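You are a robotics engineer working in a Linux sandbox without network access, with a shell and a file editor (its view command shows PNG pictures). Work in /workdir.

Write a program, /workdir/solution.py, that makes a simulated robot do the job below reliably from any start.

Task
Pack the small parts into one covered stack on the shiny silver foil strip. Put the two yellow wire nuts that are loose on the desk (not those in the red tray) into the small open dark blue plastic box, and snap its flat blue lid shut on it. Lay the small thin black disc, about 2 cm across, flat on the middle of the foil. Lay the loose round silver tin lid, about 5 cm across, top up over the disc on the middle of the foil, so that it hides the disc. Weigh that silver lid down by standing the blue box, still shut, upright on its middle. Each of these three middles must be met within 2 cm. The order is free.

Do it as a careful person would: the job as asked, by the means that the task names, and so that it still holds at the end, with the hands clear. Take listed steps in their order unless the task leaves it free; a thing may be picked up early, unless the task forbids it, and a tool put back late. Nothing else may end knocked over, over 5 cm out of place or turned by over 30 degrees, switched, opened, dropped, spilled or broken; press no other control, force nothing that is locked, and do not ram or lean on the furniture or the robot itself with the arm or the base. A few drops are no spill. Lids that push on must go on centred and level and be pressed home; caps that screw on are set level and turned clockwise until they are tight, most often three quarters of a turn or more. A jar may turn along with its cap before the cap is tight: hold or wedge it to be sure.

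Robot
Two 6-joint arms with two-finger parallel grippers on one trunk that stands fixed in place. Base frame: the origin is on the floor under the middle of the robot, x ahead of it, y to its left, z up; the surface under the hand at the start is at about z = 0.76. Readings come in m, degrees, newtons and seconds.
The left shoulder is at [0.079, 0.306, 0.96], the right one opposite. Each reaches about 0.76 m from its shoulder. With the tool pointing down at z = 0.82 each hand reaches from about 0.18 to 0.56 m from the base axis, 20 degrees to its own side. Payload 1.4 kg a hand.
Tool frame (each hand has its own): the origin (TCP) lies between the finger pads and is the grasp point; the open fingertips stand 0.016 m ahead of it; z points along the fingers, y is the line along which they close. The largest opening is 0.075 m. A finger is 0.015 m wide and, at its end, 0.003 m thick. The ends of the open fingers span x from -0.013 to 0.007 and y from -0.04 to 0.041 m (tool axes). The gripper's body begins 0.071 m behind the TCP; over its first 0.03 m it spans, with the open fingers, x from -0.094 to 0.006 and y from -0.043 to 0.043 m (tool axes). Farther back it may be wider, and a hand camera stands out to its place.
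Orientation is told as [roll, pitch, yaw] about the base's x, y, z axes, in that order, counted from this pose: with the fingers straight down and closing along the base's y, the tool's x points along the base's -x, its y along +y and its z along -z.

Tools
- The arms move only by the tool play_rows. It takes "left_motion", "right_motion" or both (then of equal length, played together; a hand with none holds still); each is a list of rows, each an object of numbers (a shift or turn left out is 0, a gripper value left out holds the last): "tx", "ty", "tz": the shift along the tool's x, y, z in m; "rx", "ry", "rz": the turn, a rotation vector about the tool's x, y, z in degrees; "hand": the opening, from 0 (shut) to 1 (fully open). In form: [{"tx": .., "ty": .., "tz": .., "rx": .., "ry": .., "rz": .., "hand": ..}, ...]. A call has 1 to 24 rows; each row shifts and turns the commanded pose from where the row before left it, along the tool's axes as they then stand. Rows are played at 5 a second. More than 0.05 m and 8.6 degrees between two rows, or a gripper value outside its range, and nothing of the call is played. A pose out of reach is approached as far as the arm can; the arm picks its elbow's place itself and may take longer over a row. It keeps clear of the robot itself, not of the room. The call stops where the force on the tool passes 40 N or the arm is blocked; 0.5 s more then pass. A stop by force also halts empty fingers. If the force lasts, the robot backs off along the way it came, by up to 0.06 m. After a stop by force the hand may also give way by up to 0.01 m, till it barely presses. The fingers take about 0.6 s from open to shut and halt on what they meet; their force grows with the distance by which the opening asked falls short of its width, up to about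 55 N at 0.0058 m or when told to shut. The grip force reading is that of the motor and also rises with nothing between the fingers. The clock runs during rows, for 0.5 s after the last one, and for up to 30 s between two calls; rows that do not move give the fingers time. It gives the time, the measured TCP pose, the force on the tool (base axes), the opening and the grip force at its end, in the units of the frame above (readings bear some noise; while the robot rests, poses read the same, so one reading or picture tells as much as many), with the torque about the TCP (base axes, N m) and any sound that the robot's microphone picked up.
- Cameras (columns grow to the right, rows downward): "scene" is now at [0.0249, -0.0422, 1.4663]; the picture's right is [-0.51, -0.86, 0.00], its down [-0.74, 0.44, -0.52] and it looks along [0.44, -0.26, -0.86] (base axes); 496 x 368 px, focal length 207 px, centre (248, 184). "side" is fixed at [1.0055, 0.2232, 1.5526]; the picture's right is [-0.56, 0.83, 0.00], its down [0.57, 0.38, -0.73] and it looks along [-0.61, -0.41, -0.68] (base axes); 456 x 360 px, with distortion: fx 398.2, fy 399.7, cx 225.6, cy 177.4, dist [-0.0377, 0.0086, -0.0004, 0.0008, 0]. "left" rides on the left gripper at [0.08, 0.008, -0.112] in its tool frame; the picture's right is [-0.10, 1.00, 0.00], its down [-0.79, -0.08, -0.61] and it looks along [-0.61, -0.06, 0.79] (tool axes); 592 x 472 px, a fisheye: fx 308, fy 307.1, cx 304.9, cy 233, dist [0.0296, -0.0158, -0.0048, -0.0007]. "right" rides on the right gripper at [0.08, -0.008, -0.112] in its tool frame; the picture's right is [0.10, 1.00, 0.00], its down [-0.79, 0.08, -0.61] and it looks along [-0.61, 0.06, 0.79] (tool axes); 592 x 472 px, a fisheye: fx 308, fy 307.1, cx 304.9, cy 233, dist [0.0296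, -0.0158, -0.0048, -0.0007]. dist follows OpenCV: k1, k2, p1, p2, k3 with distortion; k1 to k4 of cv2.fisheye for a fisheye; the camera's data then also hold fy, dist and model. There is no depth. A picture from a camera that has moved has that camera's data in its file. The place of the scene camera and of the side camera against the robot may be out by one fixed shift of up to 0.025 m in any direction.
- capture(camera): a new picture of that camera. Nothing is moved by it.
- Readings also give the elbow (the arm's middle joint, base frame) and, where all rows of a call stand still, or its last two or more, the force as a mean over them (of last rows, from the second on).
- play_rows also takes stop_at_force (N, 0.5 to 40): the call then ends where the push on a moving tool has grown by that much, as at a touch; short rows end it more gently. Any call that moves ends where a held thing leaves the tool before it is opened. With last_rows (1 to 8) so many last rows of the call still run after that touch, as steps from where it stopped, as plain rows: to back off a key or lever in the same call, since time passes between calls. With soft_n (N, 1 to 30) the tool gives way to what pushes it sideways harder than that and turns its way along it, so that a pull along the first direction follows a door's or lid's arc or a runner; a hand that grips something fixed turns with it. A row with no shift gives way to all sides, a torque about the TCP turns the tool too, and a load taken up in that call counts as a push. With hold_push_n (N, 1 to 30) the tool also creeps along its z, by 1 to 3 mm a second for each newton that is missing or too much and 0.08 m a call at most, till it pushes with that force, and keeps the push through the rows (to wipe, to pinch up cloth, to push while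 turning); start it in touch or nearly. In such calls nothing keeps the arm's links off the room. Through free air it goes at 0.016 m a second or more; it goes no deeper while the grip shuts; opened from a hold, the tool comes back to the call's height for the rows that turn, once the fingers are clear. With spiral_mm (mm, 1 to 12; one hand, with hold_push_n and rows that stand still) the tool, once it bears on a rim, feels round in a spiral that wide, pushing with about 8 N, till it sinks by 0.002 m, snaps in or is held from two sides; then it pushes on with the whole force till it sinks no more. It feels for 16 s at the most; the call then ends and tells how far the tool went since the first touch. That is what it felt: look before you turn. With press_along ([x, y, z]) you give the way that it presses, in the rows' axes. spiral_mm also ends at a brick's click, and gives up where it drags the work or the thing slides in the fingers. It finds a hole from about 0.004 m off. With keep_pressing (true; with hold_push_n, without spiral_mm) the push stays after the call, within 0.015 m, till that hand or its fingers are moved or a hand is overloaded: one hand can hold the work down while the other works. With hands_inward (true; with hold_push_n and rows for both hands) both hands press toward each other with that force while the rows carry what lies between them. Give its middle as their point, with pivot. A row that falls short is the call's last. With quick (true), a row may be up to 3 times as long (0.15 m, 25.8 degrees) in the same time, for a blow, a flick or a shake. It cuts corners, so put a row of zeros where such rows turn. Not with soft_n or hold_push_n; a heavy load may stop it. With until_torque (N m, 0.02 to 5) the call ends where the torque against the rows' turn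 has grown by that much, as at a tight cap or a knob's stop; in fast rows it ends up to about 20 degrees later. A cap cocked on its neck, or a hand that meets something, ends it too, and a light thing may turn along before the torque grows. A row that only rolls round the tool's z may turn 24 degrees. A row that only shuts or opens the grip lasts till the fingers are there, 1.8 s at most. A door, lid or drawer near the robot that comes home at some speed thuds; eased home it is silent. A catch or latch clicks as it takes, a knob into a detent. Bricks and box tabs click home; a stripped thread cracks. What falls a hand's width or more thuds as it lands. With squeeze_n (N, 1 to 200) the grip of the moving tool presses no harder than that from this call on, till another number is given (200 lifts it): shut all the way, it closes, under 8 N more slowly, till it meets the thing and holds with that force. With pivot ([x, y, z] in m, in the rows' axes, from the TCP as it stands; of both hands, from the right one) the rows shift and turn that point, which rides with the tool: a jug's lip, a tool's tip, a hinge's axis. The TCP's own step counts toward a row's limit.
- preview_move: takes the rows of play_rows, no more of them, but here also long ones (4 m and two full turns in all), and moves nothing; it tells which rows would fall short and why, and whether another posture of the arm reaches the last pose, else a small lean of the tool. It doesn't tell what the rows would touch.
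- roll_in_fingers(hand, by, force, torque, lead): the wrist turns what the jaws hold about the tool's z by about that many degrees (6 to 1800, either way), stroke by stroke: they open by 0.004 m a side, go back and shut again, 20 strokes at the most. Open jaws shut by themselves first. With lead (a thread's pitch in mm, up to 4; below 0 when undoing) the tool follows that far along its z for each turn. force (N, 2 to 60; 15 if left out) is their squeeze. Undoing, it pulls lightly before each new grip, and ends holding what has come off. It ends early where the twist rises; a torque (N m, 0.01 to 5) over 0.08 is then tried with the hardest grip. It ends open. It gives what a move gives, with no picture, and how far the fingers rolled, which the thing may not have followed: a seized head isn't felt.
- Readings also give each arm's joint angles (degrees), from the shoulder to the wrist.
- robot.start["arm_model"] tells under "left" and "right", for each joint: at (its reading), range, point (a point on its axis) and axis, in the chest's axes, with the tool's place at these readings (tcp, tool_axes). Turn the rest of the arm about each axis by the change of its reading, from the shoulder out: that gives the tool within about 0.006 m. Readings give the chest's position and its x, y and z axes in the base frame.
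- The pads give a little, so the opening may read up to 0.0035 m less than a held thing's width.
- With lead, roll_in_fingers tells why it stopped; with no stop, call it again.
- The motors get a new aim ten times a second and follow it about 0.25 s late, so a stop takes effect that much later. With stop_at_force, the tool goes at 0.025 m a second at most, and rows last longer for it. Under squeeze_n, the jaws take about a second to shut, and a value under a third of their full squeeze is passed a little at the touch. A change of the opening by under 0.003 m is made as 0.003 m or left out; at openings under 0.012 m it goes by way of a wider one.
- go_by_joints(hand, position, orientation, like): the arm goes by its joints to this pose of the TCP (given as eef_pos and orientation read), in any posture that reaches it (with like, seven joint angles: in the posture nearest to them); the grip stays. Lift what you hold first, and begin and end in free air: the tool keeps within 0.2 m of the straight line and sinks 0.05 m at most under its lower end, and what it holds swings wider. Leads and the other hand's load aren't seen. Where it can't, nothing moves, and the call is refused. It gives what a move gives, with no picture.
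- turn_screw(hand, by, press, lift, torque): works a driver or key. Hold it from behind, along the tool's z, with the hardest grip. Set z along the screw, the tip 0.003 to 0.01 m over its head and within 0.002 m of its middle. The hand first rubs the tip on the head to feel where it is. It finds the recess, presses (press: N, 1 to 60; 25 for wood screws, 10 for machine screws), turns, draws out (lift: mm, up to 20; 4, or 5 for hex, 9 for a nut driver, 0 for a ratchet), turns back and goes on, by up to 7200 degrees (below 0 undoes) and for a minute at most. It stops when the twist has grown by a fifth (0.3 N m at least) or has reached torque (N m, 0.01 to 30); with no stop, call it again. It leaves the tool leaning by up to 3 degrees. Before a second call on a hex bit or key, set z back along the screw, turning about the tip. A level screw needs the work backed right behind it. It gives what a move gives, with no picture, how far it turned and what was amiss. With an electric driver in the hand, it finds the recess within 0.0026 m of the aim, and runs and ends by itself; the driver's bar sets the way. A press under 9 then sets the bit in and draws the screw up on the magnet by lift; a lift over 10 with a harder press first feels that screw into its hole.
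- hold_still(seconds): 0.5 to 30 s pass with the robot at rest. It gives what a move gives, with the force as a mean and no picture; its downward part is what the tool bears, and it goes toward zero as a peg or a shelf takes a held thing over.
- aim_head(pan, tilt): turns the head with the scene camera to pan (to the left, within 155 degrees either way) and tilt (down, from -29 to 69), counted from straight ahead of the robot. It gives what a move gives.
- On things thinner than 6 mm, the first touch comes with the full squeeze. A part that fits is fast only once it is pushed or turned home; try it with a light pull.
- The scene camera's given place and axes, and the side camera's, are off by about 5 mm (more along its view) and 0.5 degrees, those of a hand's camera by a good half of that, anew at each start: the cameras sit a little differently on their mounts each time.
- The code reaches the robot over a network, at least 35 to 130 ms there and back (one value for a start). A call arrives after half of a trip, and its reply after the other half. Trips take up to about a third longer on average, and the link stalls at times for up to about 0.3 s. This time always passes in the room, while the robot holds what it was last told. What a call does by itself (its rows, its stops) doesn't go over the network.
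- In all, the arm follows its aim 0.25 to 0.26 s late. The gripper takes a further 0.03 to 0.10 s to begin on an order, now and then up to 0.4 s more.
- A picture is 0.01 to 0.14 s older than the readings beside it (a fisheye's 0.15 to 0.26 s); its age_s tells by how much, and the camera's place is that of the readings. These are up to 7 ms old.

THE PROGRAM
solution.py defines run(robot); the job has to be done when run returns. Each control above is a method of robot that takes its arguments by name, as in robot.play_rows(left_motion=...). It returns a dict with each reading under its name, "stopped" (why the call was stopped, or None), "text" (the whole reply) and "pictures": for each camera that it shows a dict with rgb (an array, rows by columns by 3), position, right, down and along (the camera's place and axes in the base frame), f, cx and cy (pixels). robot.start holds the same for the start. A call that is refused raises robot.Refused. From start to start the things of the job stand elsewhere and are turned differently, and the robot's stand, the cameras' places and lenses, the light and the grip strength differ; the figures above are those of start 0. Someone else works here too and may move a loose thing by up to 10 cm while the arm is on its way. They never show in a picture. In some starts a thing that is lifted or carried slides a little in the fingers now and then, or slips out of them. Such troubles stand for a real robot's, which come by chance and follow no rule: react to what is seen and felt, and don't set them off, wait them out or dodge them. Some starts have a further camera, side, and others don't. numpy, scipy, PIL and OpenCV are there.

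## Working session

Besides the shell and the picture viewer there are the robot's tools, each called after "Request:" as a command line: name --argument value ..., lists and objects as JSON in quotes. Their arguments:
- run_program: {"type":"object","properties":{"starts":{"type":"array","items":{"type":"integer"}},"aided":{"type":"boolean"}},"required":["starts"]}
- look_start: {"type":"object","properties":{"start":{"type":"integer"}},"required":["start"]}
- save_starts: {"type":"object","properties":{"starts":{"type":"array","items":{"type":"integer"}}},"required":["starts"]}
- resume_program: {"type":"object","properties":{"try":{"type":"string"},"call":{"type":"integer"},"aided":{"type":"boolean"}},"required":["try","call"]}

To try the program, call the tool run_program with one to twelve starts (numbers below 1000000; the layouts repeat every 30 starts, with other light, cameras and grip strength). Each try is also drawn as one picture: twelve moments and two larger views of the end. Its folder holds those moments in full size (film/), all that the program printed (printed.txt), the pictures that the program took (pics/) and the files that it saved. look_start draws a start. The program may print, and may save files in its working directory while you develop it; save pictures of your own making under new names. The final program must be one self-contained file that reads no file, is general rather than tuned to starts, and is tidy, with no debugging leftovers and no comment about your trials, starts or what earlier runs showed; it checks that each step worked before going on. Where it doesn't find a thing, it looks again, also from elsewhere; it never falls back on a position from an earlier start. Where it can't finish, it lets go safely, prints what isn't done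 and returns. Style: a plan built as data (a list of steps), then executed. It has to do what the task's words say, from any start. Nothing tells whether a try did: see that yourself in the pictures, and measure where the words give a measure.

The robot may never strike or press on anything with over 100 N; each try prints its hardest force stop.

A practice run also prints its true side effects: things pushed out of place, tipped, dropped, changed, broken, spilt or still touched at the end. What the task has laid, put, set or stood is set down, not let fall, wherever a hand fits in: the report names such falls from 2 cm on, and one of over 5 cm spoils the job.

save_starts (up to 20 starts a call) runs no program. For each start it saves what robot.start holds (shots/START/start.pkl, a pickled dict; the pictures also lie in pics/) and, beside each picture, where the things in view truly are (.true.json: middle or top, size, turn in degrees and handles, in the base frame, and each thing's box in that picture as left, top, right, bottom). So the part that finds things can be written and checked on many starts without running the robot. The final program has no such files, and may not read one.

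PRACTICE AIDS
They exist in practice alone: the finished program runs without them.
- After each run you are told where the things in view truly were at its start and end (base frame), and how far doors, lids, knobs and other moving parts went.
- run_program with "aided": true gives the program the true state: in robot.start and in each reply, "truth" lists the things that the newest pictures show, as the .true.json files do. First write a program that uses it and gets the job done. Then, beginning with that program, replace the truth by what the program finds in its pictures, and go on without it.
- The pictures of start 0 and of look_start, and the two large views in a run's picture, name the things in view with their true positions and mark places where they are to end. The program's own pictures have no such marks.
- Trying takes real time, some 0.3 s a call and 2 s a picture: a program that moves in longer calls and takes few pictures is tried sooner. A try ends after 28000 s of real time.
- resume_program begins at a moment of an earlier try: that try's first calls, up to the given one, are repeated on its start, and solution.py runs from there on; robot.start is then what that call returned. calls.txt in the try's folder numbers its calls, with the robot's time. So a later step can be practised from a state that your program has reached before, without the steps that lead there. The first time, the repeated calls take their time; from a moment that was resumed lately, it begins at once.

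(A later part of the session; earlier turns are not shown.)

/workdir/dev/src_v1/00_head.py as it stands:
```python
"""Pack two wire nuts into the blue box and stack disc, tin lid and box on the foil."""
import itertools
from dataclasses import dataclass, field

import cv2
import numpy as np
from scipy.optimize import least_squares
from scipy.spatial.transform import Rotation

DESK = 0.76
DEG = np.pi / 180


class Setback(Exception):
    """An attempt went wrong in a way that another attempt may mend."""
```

```bash
cd /workdir; ls; ls src dev; wc -l src/*.py; cat mk.sh; cat src/00_head.py src/10_geom.py src/20_arm.py
```

```text
__pycache__
build
dev
mk.sh
pics
runs
shots
solution.py
src
start0
view
dev:
a1.py
ba0.py
cal1.py
cal2.py
cal3.py
cal4.py
cal5.py
cal6.py
cam0.py
camerr.py
col.py
d1.py
d2.py
d3.py
det1.py
det2.py
det3.py
ed.py
exp2.py
exp3.py
exp4.py
exp5.py
fing.py
fit0.py
fit1.py
free.pkl
kin0.py
lay.py
mont.py
notes.sh
off.py
plate.py
replay.py
rig1.py
sc1.py
show.py
src_v1
stiff.py
survey_tail.py
tail.py
v1.py
v2.py

src:
00_head.py
10_geom.py
20_arm.py
30_view.py
40_calib.py
50_things.py
60_scene.py
70_plan.py
80_work.py
85_place.py
90_job.py
   16 src/00_head.py
   81 src/10_geom.py
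  218 src/20_arm.py
  172 src/30_view.py
  187 src/40_calib.py
  167 src/50_things.py
  212 src/60_scene.py
   77 src/70_plan.py
  260 src/80_work.py
  143 src/85_place.py
   54 src/90_job.py
 1587 total
#!/bin/bash
# usage: mk.sh [tail files]
cd /workdir; cat src/*.py > build/lib.py; cat build/lib.py "$@" > solution.py; python3 -m py_compile solution.py && wc -l solution.py
"""Pack two wire nuts into the blue box and stack disc, tin lid and box on the foil."""
import copy
import itertools
from dataclasses import dataclass

import cv2
import numpy as np
from scipy.spatial.transform import Rotation

DESK = 0.76
DEG = np.pi / 180


class Setback(Exception):
    """An attempt went wrong in a way that another attempt may mend."""


# ---------------------------------------------------------------- geometry

FINGERS_DOWN = np.diag([-1.0, 1.0, -1.0])
TIP = np.array([-0.003, 0.0, 0.016])      # between the fingertips, in the tool's frame


def turn(vector):
    return cv2.Rodrigues(np.asarray(vector, float))[0]


def turn_vector(matrix):
    return Rotation.from_matrix(matrix).as_rotvec()


def frame(axes, origin):
    result = np.eye(4)
    result[:3, :3], result[:3, 3] = axes, origin
    return result


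def frame_from_columns(columns, origin):
    u, _, vt = np.linalg.svd(np.array(columns, float).T)
    return frame(u @ vt, origin)


def apply(pose, points):
    return points @ pose[:3, :3].T + pose[:3, 3]


def difference(pose, other):
    """The shift and the turn, both in base axes, that lead from other to pose."""
    return np.r_[pose[:3, 3] - other[:3, 3], turn_vector(pose[:3, :3] @ other[:3, :3].T)]


def wrap(angle, period=2 * np.pi):
    return (angle + period / 2) % period - period / 2


def heading(yaw):
    return np.array([np.cos(yaw), np.sin(yaw)])


def tool_pose(aim):
    """An aim is (x, y, z, yaw, lean): where the fingertips are, how the hand is turned
    about the vertical, and how far the fingers lean forward about their closing line."""
    axes = turn([0, 0, aim[3]]) @ turn([0, -aim[4], 0]) @ FINGERS_DOWN
    return frame(axes, np.asarray(aim[:3]) - axes @ TIP)


def raised(aim, height):
    return aim + [0, 0, height, 0, 0]


# The hand's shape in the tool's frame. A finger is a wedge; each section gives its z,
# its span along x and its thickness.
FINGER = [(0.016, -0.009, 0.004, 0.003), (0.0, -0.024, 0.005, 0.0068), (-0.024, -0.047, 0.006, 0.0125),
          (-0.044, -0.068, 0.007, 0.024), (-0.06, -0.085, 0.007, 0.028)]
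PLATE_EDGE, PLATE_TOP = 0.164, 0.858      # the plate that the arms stand on


def finger_sections(side, opening):
    return np.array([[(x, side * (opening / 2 + out), z) for x in (back, front) for out in (0, thick)]
                     for z, back, front, thick in FINGER])


def finger_points(opening, step):
    """Points on both fingers, `step` apart along them."""
    table = np.array(FINGER)[::-1]
    z = np.arange(TIP[2], table[0, 0], -step)
    back, front, thick = (np.interp(z, table[:, 0], column) for column in table.T[1:])
    return np.concatenate([np.c_[back + part * (front - back), side * (opening / 2 + out * thick), z]
                           for side in (-1, 1) for out in (0, 1) for part in np.linspace(0, 1, 5)])


def hand_points(opening):
    """Points on the fingers and on the undersides of the gripper's body and its camera."""
    body = np.mgrid[-0.094:0.006:11j, -0.045:0.045:10j, -0.071:-0.071:1j]
    camera = np.mgrid[0.01:0.1:10j, -0.03:0.03:7j, -0.088:-0.088:1j]
    return np.concatenate([finger_points(opening, 0.004), body.reshape(3, -1).T, camera.reshape(3, -1).T])


# ---------------------------------------------------------------- arms

JOINTS = [0, 1, 3, 4, 5, 6]
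MAX_OPENING = 0.075
JOINT_STIFFNESS = np.array([80, 80, 80, 10, 10, 10.0])        # N m per radian
JOINT_PLAY = np.array([-0.17, -0.03, 0, -0.02, -0.06, -0.04]) * DEG
JOINT_SAG = np.array([0, 0.9, 0.3, 6.3, 10, 0]) * DEG         # per metre of the hand's lever
HAND_CENTRE = np.array([-0.04, 0, -0.1])
USUAL_ERRORS = np.r_[np.zeros(10), -0.8 * DEG, np.zeros(7)]
JOINT_TRAIL = np.array([[-0.18, -0.8, -0.28, -0.42, -0.35, -0.3],
                        [0.18, 0.5, 0.5, 0.2, 0.3, 0.3]]) * DEG   # moving down, up


class Arm:
    """One arm, steered in true coordinates.

    `errors` holds what the calibration has found: six joint offsets, then the shift and
    turn of the arm's base, then those of the camera on its mount.
    """

    def __init__(self, robot, side):
        start = robot.start
        model = start["arm_model"][side]
        chest = np.array(start["chest position"])
        self.robot, self.side, self.reply = robot, side, start
        self.sign = 1 if side == "left" else -1
        self.zero = np.radians(model["at"])[JOINTS]
        self.range = np.radians(model["range"])[JOINTS]
        self.points = np.array(model["point"])[JOINTS] + chest
        self.axes = np.array(model["axis"])[JOINTS]
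        self.axes /= np.linalg.norm(self.axes, axis=1, keepdims=True)
        self.zero_pose = frame_from_columns(model["tool_axes"], model["tcp"] + chest)
        self.mount = np.linalg.inv(self.zero_pose) @ camera_pose(start["pictures"][side])
        self.expected_errors = USUAL_ERRORS.copy()
        self.errors = USUAL_ERRORS.copy()
        self.angles = self.zero.copy()
        self.command = self.zero_pose.copy()
        self.aim = self.present_aim()
        self.astray = False            # a stop has left the commanded pose unknown
        self.greys = []                # the hand's colour in each of its camera's pictures

    # -- kinematics

    def forward(self, angles):
        """The tool's pose at these joint angles, and its Jacobian."""
        pose, axes, points = np.eye(4), [], []
        for axis, point, change in zip(self.axes, self.points, angles - self.zero):
            axes.append(pose[:3, :3] @ axis)
            points.append(apply(pose, point))
            spin = turn(axis * change)
            pose = pose @ frame(spin, point - spin @ point)
        pose = pose @ self.zero_pose
        return pose, np.c_[np.cross(axes, pose[:3, 3] - np.array(points)), axes].T

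    def inverse(self, pose, angles):
        """The joint angles near `angles` that give this pose, or None."""
        for _ in range(25):
            reached, jacobian = self.forward(angles)
            error = difference(pose, reached)
            if np.abs(error).max() < 1e-5:
                return angles
            step = np.linalg.solve(jacobian.T @ jacobian + 1e-5 * np.eye(6), jacobian.T @ error)
            angles = angles + step * min(1, 0.5 / np.abs(step).max())
        return None

    def unread(self, angles, lag):
        """By how much the joints truly stand beyond their readings."""
        pose, jacobian = self.forward(angles)
        lever = jacobian[2] + np.cross(jacobian[3:].T, pose[:3, :3] @ HAND_CENTRE)[:, 2]
        return self.errors[:6] + JOINT_PLAY * np.clip(lag / (0.2 * DEG), -1, 1) - JOINT_SAG * lever

    def true_base(self):
        tilt = turn(self.errors[9:12])
        return frame(tilt, self.points[0] - tilt @ self.points[0] + self.errors[6:9])

    def true_mount(self):
        return self.mount @ frame(turn(self.errors[15:]), self.errors[12:15])

    def true_tool(self, angles, lag):
        return self.true_base() @ self.forward(angles + self.unread(angles, lag))[0]

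    def angles_for(self, aim, lag=0.0):
        """The joint readings at which the hand truly stands at this aim, or None."""
        bearing = self.bearing(aim)
        near = np.array([-self.sign * bearing, 0.5, 1.5, 1.0, 1.57, self.sign * (aim[3] - bearing)])
        angles = self.inverse(np.linalg.inv(self.true_base()) @ tool_pose(aim), near)
        return None if angles is None else angles - self.unread(angles - self.errors[:6], lag)

    def bearing(self, place):
        return np.arctan2(place[1] - self.points[0, 1], place[0] - self.points[0, 0])

    def ease(self, aim):
        """How far, in radians, the joints stay from their limits at this aim."""
        angles = self.angles_for(aim)
        if angles is None:
            return -1.0
        return min((angles - self.range[:, 0]).min(), (self.range[:, 1] - angles).min(),
                   angles[2] - 30 * DEG)

    # -- readings

    def reading(self, name):
        return self.reply[f"{self.side}_{name}"]

    @property
    def width(self):
        return self.reading("gripper_width")

    def read_pose(self):
        axes = Rotation.from_euler("xyz", self.reading("orientation"), degrees=True).as_matrix()
        return frame(axes @ FINGERS_DOWN, self.reading("eef_pos"))

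    def lag(self):
        commanded = self.inverse(self.command, self.angles)
        return np.zeros(6) if commanded is None else commanded - self.angles

    def tool(self):
        return self.true_tool(self.angles, self.lag())

    def present_aim(self):
        pose = self.tool()
        tip = apply(pose, TIP)
        yaw = np.arctan2(-pose[0, 1], pose[1, 1])
        yaw = self.bearing(tip) + wrap(yaw - self.bearing(tip))
        return np.r_[tip, yaw, np.arctan2(pose[:2, 2] @ heading(yaw), -pose[2, 2])]

    def note(self, reply):
        self.reply = reply
        guess = np.radians(self.reading("joint angles"))[JOINTS]
        angles = self.inverse(self.read_pose(), guess)
        self.angles = guess if angles is None else angles

    # -- moves

    def rows_through(self, poses):
        rows = []
        for before, after in zip([self.command] + poses, poses):
            step = np.linalg.inv(before) @ after
            values = np.r_[step[:3, 3], turn_vector(step[:3, :3]) / DEG]
            rows.append(dict(zip(("tx", "ty", "tz", "rx", "ry", "rz"), map(float, values))))
        return rows

    def play(self, poses):
        for first in range(0, len(poses), 24):
            part = poses[first:first + 24]
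            self.note(self.robot.play_rows(**{self.side + "_motion": self.rows_through(part)}))
            self.command = part[-1]
            if self.reply["stopped"] or "out of reach" in self.reply["text"]:
                self.astray = True
                raise Setback(f"the {self.side} arm was stopped: {self.reply['stopped'] or 'out of reach'}")

    def move(self, *aims, pace=0.03):
        """Go through these aims in straight lines, leading each joint by what it trails."""
        path = []
        for start, end in zip((self.aim,) + aims, aims):
            change = np.asarray(end) - start
            count = int(max(np.linalg.norm(change[:3]) / pace, np.linalg.norm(change[3:]) / (6 * DEG))) + 1
            path += [start + change * (i + 1) / count for i in range(count)]
        angles, lag, poses = self.angles, self.lag(), []
        for aim in path:
            wanted = self.angles_for(aim, lag)
            if wanted is None:
                raise Setback(f"the {self.side} arm cannot follow the way")
            way = wanted - angles
            trail = np.where(way > 0, JOINT_TRAIL[1], JOINT_TRAIL[0])
            lag = lag + (trail - lag) * np.tanh(np.abs(way) / (0.15 * DEG))
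            angles = self.angles_for(aim, lag)
            poses.append(self.forward(angles + lag)[0])
        self.aim = np.array(aims[-1], float)
        self.play(poses)

    def settle(self, aim, tolerance):
        """Nudge the joints past their friction until the fingertips stand this near the aim."""
        self.aim = aim
        for _ in range(6):
            if np.linalg.norm((aim - self.present_aim())[:3]) < tolerance:
                return
            lag = self.lag()
            way = self.angles_for(aim, lag) - self.angles
            lead = np.where(way > 0, np.maximum(lag, 0.8 * JOINT_TRAIL[1]), np.minimum(lag, 0.8 * JOINT_TRAIL[0]))
            lag = np.where(np.abs(way) > 0.02 * DEG, lead, lag)
            self.play([self.forward(self.angles_for(aim, lag) + lag)[0]] * 2)

    def push_down(self, force):
        """Press straight down with this force, by winding up the soft joints."""
        wound = self.angles - self.forward(self.angles)[1][2] * force / JOINT_STIFFNESS
        before = self.angles + self.lag()
        self.play([self.forward(before + (wound - before) * part)[0] for part in (0.25, 0.5, 0.75, 1)])

    def may_reach(self, aim):
        """Ask the robot whether it would come down to this aim without meeting itself."""
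        poses = [self.forward(self.angles_for(each))[0] for each in (raised(aim, 0.05), aim)]
        text = self.robot.preview_move(**{self.side + "_motion": self.rows_through(poses)})["text"]
        return "short: row 2" not in text and "short: row 1, 2" not in text

    def regain_command(self):
        """After a stop the commanded pose is unknown: rise a little and set it anew."""
        self.command = self.read_pose()
        poses = [frame(np.eye(3), [0, 0, height]) @ self.command for height in (0.01, 0.025, 0.04)]
        self.note(self.robot.play_rows(**{self.side + "_motion": self.rows_through(poses)}))
        self.command = self.read_pose()
        self.note(self.robot.go_by_joints(hand=self.side, position=self.reading("eef_pos"),
                                          orientation=self.reading("orientation"),
                                          like=self.reading("joint angles")))
        self.aim, self.astray = self.present_aim(), False

    def rest(self, seconds=0.5):
        self.note(self.robot.hold_still(seconds=seconds))

    def grip(self, opening, **options):
        row = {"hand": float(np.clip(opening / MAX_OPENING, 0, 1))}
        self.note(self.robot.play_rows(**{self.side + "_motion": [row]}, **options))


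def camera_pose(picture):
    return frame_from_columns([picture[k] for k in ("right", "down", "along")], picture["position"])
```

```bash
cd /workdir; cat src/30_view.py src/40_calib.py
```

```text
# ---------------------------------------------------------------- pictures

CELL = 0.001                                   # the desk is mapped in cells of this size
MAP_ORIGIN = np.array([0.12, -0.52])
MAP_SHAPE = (560, 1200)


def cell_places(step):
    """The middles of the map's blocks of step by step cells."""
    i, j = np.mgrid[:MAP_SHAPE[0] // step, :MAP_SHAPE[1] // step]
    return MAP_ORIGIN + CELL * (np.stack([i, j], -1) * step + (step - 1) / 2)


def at_height(places, z):
    places = np.asarray(places, float)
    return np.concatenate([places, np.full(places.shape[:-1] + (1,), z)], -1)


def blur(image, sigma):
    return cv2.GaussianBlur(image, (0, 0), sigma)


def sample(image, pixels, interpolation=cv2.INTER_LINEAR):
    """The image's values at a two-dimensional array of pixels; zero outside it."""
    return cv2.remap(image, np.ascontiguousarray(pixels, np.float32), None, interpolation)


def marked(mask, pixels):
    """Which of these pixels the mask marks; none outside the picture."""
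    return sample(mask, pixels[None], cv2.INTER_NEAREST)[0] > 0


def disk(radius):
    return cv2.getStructuringElement(cv2.MORPH_ELLIPSE, (2 * radius + 1, 2 * radius + 1))


class View:
    """A picture from a hand camera, with the pose that the calibration gives it."""

    def __init__(self, arm, picture):
        self.arm, self.rgb, self.opening = arm, picture["rgb"], arm.width
        self.focal = np.array([picture["f"], picture["fy"]])
        self.centre = np.array([picture["cx"], picture["cy"]])
        self.lens = np.r_[picture["dist"][::-1], 1]
        self.angles = arm.inverse(camera_pose(picture) @ np.linalg.inv(arm.mount), arm.angles)
        self.lag = arm.lag()
        self.slack = np.zeros(6)               # what the arm's calibration leaves unexplained
        self.update_pose()
        self.mask_robot()
        self.sort_colours()
        self.grain = self.bare = None

    def update_pose(self):
        arm = self.arm
        pose = arm.true_tool(self.angles, self.lag) @ arm.true_mount()
        self.pose = frame(turn(self.slack[3:]) @ pose[:3, :3], pose[:3, 3] + self.slack[:3])

    def tool(self):
        return self.pose @ np.linalg.inv(self.arm.true_mount())

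    def sensitivity(self):
        """How the camera's pose changes with each of the arm's errors."""
        tool, jacobian = self.arm.forward(self.angles + self.arm.errors[:6])
        jacobian[:3] += np.cross(jacobian[3:].T, tool[:3, :3] @ self.arm.mount[:3, 3]).T
        by_base = np.eye(6)
        by_base[:3, 3:] = np.cross(np.eye(3), self.pose[:3, 3] - self.arm.points[0]).T
        return np.c_[jacobian, by_base, np.kron(np.eye(2), self.pose[:3, :3])]

    def project(self, points):
        local = (points - self.pose[:3, 3]) @ self.pose[:3, :3]
        radius = np.hypot(local[..., 0], local[..., 1]) + 1e-12
        angle = np.minimum(np.arctan2(radius, local[..., 2]), 1.4)
        scale = angle * np.polyval(self.lens, angle ** 2) / radius
        return self.centre + self.focal * scale[..., None] * local[..., :2]

    def on_plane(self, pixels, z):
        """Where the rays through these pixels meet the level plane at height z."""
        flat = (pixels - self.centre) / self.focal
        radius = np.linalg.norm(flat, axis=-1, keepdims=True) + 1e-12
        angle = radius
        for _ in range(6):
            angle = radius / np.polyval(self.lens, angle ** 2)
        rays = np.concatenate([flat * np.sin(angle) / radius, np.cos(angle)], -1) @ self.pose[:3, :3].T
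        return self.pose[:3, 3] + rays * (z - self.pose[2, 3]) / np.minimum(rays[..., 2:], -1e-3)

    def slant(self, places):
        """The tangent of the angle from the vertical at which these places of the desk are seen."""
        return np.linalg.norm(places - self.pose[:2, 3], axis=-1) / (self.pose[2, 3] - DESK)

    def paint(self, mask, points):
        cv2.fillConvexPoly(mask, cv2.convexHull(self.project(points).round().astype(np.int32)), 1)

    def mask_hand(self):
        """The pixels that the hand covers or that lie outside the lens's circle."""
        pixels = np.mgrid[:self.rgb.shape[0], :self.rgb.shape[1]][::-1].transpose(1, 2, 0)
        mask = (np.linalg.norm((pixels - self.centre) / self.focal, axis=-1) > 0.98).astype(np.uint8)
        tool = self.tool()
        for side in (-1, 1):
            finger = finger_sections(side, self.opening)
            for pair in zip(finger, finger[1:]):
                self.paint(mask, apply(tool, np.concatenate(pair)))
        mask[int(self.project(apply(tool, np.array([0.007, 0, -0.058])))[1]):] = 1
        return cv2.dilate(mask, disk(2))

    def mask_robot(self):
        """Mark as hidden what the hand and the plate cover."""
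        height, width = self.rgb.shape[:2]
        pixels = np.mgrid[2:height:4, 2:width:4][::-1].transpose(1, 2, 0)
        plate = [self.on_plane(pixels, z)[..., 0] < PLATE_EDGE for z in (PLATE_TOP, PLATE_TOP - 0.04)]
        plate = (plate[0] & (self.pose[2, 3] > PLATE_TOP) | plate[1]).astype(np.uint8)
        self.hidden = self.mask_hand() | cv2.resize(plate, (width, height), interpolation=cv2.INTER_NEAREST)

    def foreseen(self, aim):
        """The view that this camera would have from another aim, without its picture."""
        view = copy.copy(self)
        view.pose, view.opening = tool_pose(aim) @ self.arm.true_mount(), self.arm.width
        view.mask_robot()
        return view

    def sort_colours(self):
        """Sort the pixels by colour, against the wood nearby. The hand serves as grey, taken from
        pictures in which little light off the desk tints it."""
        smooth = blur(self.rgb.astype(np.float32), 1.0)
        self.arm.greys.append(np.median(smooth[-90:-30, 200:400], axis=(0, 1)) + 2)
        grey = sorted(self.arm.greys, key=lambda grey: grey[0] / grey[2])[min(len(self.arm.greys) // 4, 3)]
        self.colour = smooth * (grey[1] / grey)
        red, green, blue = np.log((smooth + 2) * (grey[1] / grey)).transpose(2, 0, 1)
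        warm, yellow = 1.5 * red - green - 0.5 * blue, green - blue
        brown = (self.hidden == 0) & (warm > 0.25) & (red - green > 0.12) & (red - green < 0.7)

        def nearby(values):
            small = [cv2.resize(np.float32(image), None, fx=0.125, fy=0.125, interpolation=cv2.INTER_AREA)
                     for image in (values * brown, brown)]
            total, share = (blur(image, 3) + 0.05 * blur(image, 12) + 1e-4 * image.mean() for image in small)
            return cv2.resize(total / (share + 1e-9), values.shape[::-1])

        lightness = green - nearby(green)
        plain = warm / np.maximum(nearby(warm), 0.3) < 0.55
        yellow = (yellow - nearby(yellow) > 0.4) & (lightness > -0.2) & (red - green > -0.1)
        masks = {
            "yellow": yellow,
            "blue": (warm < -0.15) & (red - green < -0.08) & (green < np.log(235)),
            "dark": plain & (lightness < 0.3),
            "light": plain & (lightness > 0.55) & (red - green > -0.22),
            "plain": plain,
            "warm": (red - blue > 0.4) & (lightness > -1),
            "wood": ~plain & ~yellow & (red - green > 0.1) & (red - green < 0.9) & (lightness < 0.8),
            "ground": ~plain | (red - blue > 0.3),
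        }
        self.masks = {name: mask.astype(np.uint8) for name, mask in masks.items()}

    def showing(self, colour):
        return self.masks[colour] & (1 - self.hidden)

    def plate_edge(self):
        """Where the ground begins to show past the plate, in a picture taken from over its edge."""
        places = np.mgrid[0.11:0.21:0.001, -0.08:0.08:0.004].transpose(1, 2, 0) + [0, self.pose[1, 3]]
        ground = sample(self.masks["ground"], self.project(at_height(places, PLATE_TOP)), cv2.INTER_NEAREST)
        return places[np.cumsum(ground.mean(1) - 0.35).argmin(), 0, 0]

    def lay_flat(self):
        """Spread the grain of the desk, as this picture shows it, over the map."""
        places = cell_places(4)
        pixels = cv2.resize(self.project(at_height(places, DESK)).astype(np.float32), MAP_SHAPE[::-1])
        steep = self.slant(places) < 1.3
        bare = sample(cv2.erode(self.showing("wood"), disk(3), borderValue=0), pixels, cv2.INTER_NEAREST)
        bare = (bare * np.kron(steep, np.ones((4, 4), np.uint8))).astype(np.float32)
        shade = sample(np.log(self.rgb.sum(2, dtype=np.float32) + 20), pixels, cv2.INTER_CUBIC) * bare
        fine, coarse = (blur(shade, s) / (blur(bare, s) + 1e-4) for s in (1.0, 4.0))
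        self.grain, self.bare = (fine - coarse) * bare, bare.astype(np.uint8)


# ---------------------------------------------------------------- calibration

ERROR_SPREAD = np.r_[np.array([1, 0.7, 0.7, 3, 2.5, 3]) * DEG,
                     [0.005] * 3, np.array([0.3, 0.3, 0.1]) * DEG, [0.0025] * 3, [0.3 * DEG] * 3]
SLACK_SPREAD = np.r_[[0.0004] * 3, [0.08 * DEG] * 3]
PATCH = 18                                     # half the side of a patch of grain, in cells


@dataclass
class Link:
    """Patches of grain that two views share: their rays, and the weights of their misfit."""
    views: tuple
    rays: tuple
    weights: np.ndarray


def correlation_peak(scores):
    """The place of the best score from the middle, to a fraction of a cell, and its weight."""
    i, j = np.unravel_index(scores.argmax(), scores.shape)
    if scores[i, j] < 0.6 or not (0 < i < len(scores) - 1 and 0 < j < len(scores) - 1):
        return None
    near = scores[i - 1:i + 2, j - 1:j + 2].astype(float)
    slope = np.array([near[2, 1] - near[0, 1], near[1, 2] - near[1, 0]]) / 2
    mixed = (near[2, 2] + near[0, 0] - near[2, 0] - near[0, 2]) / 4
    bend = -np.array([[near[2, 1] + near[0, 1] - 2 * near[1, 1], mixed],
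                      [mixed, near[1, 2] + near[1, 0] - 2 * near[1, 1]]])
    if np.linalg.eigvalsh(bend)[0] < 5e-4:
        return None
    shift = np.array([i, j]) - len(scores) // 2 + np.linalg.solve(bend, slope)
    return shift, np.linalg.cholesky(bend / (1.03 - near[1, 1])).T


def link_views(first, second, reach):
    """Find the patches of one view in the other, up to `reach` cells from where expected."""
    outer = PATCH + reach
    shared = cv2.blur((first.bare * second.bare).astype(np.float32), (2 * PATCH, 2 * PATCH))
    places, shifts, weights = [], [], []
    for i, j in itertools.product(*(range(outer, size - outer, 26) for size in MAP_SHAPE)):
        if shared[i, j] > 0.9:
            peak = correlation_peak(cv2.matchTemplate(
                second.grain[i - outer:i + outer + 1, j - outer:j + outer + 1],
                first.grain[i - PATCH:i + PATCH + 1, j - PATCH:j + PATCH + 1], cv2.TM_CCOEFF_NORMED))
            if peak:
                places.append(MAP_ORIGIN + CELL * np.array([i, j]))
                shifts.append(CELL * peak[0])
                weights.append(3 * peak[1] / CELL)
    if len(places) < 4:
        return None
    ends = np.array(places), np.array(places) + shifts
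    rays = tuple(apply(np.linalg.inv(view.pose), at_height(end, DESK)) for view, end in zip((first, second), ends))
    return Link((first, second), rays, np.array(weights))


def ray_feet(view, rays):
    """Where these rays of a view meet the desk."""
    rays = rays @ view.pose[:3, :3].T
    return view.pose[:2, 3] + rays[:, :2] * (DESK - view.pose[2, 3]) / rays[:, 2:]


def foot_slopes(view, feet):
    """How the feet of a view's rays move with a shift and a turn of its camera."""
    rays = at_height(feet, DESK) - view.pose[:3, 3]
    by_shift = np.tile(np.eye(2, 3), (len(rays), 1, 1))
    by_shift[:, :, 2] = -rays[:, :2] / rays[:, 2:]
    return np.concatenate([by_shift, np.cross(rays[:, None], by_shift)], 2)


class Calibration:
    """Finds the arms' errors by making the desk's grain agree in all their pictures."""

    def __init__(self, arms):
        self.arms, self.views, self.links, self.later = arms, [], [], []

    def partners(self, view, among, count):
        overlap = [int((view.bare[::8, ::8] & other.bare[::8, ::8]).sum()) for other in among]
        return [among[i] for i in np.argsort(overlap)[::-1][:count]]

    def connect(self, view, partners, reach):
        self.links = [link for link in self.links if link.views[0] is not view]
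        self.links += filter(None, (link_views(view, other, reach) for other in partners))

    def solve(self, tolerances=(2, 1, 1)):
        """Robust least squares; each round forgives misfits up to its tolerance."""
        shared = 18 * len(self.arms)
        slots = {view: np.arange(6) + 6 * n for n, view in enumerate(self.views)}
        spread = np.r_[np.tile(ERROR_SPREAD, len(self.arms)), np.tile(SLACK_SPREAD, len(self.views))]
        for tolerance in tolerances:
            normal, slope = np.zeros((6 * len(slots),) * 2), np.zeros(6 * len(slots))
            for link in self.links:
                one, two = map(ray_feet, link.views, link.rays)
                by_one, by_two = (foot_slopes(view, (one + two) / 2) for view in link.views)
                misfit = np.einsum("nij,nj->ni", link.weights, one - two)
                trust = 1 / np.sqrt(tolerance ** 2 + (misfit ** 2).sum(1, keepdims=True))
                rows = (link.weights @ np.concatenate([by_one, -by_two], 2) * trust[..., None]).reshape(-1, 12)
                where = np.concatenate([slots[view] for view in link.views])
                normal[np.ix_(where, where)] += rows.T @ rows
                slope[where] += rows.T @ (misfit * trust).ravel()
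            chain = np.eye(len(slope), len(spread), shared)
            for view in self.views:
                first = 18 * self.arms.index(view.arm)
                chain[slots[view], first:first + 18] = view.sensitivity()
            values = np.concatenate([arm.errors - arm.expected_errors for arm in self.arms] + [v.slack for v in self.views])
            values -= np.linalg.solve(chain.T @ normal @ chain + np.diag(spread ** -2.0),
                                      chain.T @ slope + values / spread ** 2)
            for n, arm in enumerate(self.arms):
                arm.errors = values[18 * n:18 * n + 18] + arm.expected_errors
            for view in self.views:
                view.slack = values[shared + slots[view]]
                view.update_pose()

    def add(self, view):
        """Take in a picture of an arm that is calibrated already; the last twelve are kept."""
        self.later.append(view)
        if len(self.later) > 12:
            oldest = self.later.pop(0)
            self.views.remove(oldest)
            self.links = [link for link in self.links if oldest not in link.views]
        view.lay_flat()
        self.connect(view, self.partners(view, self.views, 3), 5)
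        self.views.append(view)
        self.solve()

    def begin_arm(self, views):
        """Calibrate one arm from its first pictures, taking them in one after the other."""
        self.views += views
        for count, view in enumerate(views[1:], 1):
            for stale in views[:count + 1] if count < 5 else [view]:
                stale.update_pose()
                stale.lay_flat()
            self.connect(view, self.partners(view, views[:count], 3), 14)
            self.solve((30, 15, 8, 4, 2, 1))
        self.relink(views, 6, (4, 2, 1))

    def mosaic(self, arm):
        views = [view for view in self.views if view.arm is arm]
        for view in views:
            view.lay_flat()
        return sum(view.grain for view in views) / np.maximum(sum(view.bare for view in views), 1)

    def join_arms(self):
        """Bring the second arm's map of the grain into register with the first one's."""
        fixed, loose = (np.clip(self.mosaic(arm), -0.05, 0.05).astype(np.float32) for arm in self.arms)
        arm, margin, options = self.arms[1], 70, []
        pivot = (arm.points[0, :2] + arm.errors[6:8] - MAP_ORIGIN) / CELL
        padded = cv2.copyMakeBorder(fixed, *[margin] * 4, cv2.BORDER_CONSTANT)
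        for angle in np.arange(-8, 8.1, 0.5):
            turned = cv2.warpAffine(loose, cv2.getRotationMatrix2D(pivot[::-1], angle, 1), MAP_SHAPE[::-1])
            scores = cv2.matchTemplate(padded, turned, cv2.TM_CCORR)
            options.append((scores.max(), angle, np.unravel_index(scores.argmax(), scores.shape)))
        _, angle, place = max(options)
        arm.errors[0] += angle * DEG * np.sign(arm.axes[0, 2])
        arm.errors[6:8] += (np.array(place) - margin) * CELL
        for view in self.views:
            view.update_pose()
        self.relink(self.views, 8, (8, 4, 2, 1))

    def anchor_to_plate(self):
        """Shift the whole map so that the plate's edge lies where it is known to be."""
        shift = PLATE_EDGE - min(self.views, key=lambda view: view.pose[0, 3]).plate_edge()
        for arm in self.arms:
            arm.errors[6] += shift
            arm.expected_errors[6] += shift
        for view in self.views:
            view.update_pose()
            view.mask_robot()
        self.relink(self.views, 4, (2, 1, 1))

    def proven_desk(self):
        """The places whose grain several pairs of pictures have shown to lie on the desk."""
        cells = []
        for link in self.links:
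            one, two = map(ray_feet, link.views, link.rays)
            cells.append(np.round(one[np.linalg.norm(one - two, axis=1) < 0.001] / 0.02))
        cells, counts = np.unique(np.concatenate(cells), axis=0, return_counts=True)
        return 0.02 * cells[counts >= 3]

    def relink(self, views, reach, tolerances):
        for view in views:
            view.lay_flat()
        for view in views:
            partners = []
            for arm in self.arms:
                partners += self.partners(view, [v for v in views if v.arm is arm and v is not view], 2)
            self.connect(view, partners, reach)
        self.solve(tolerances)
```

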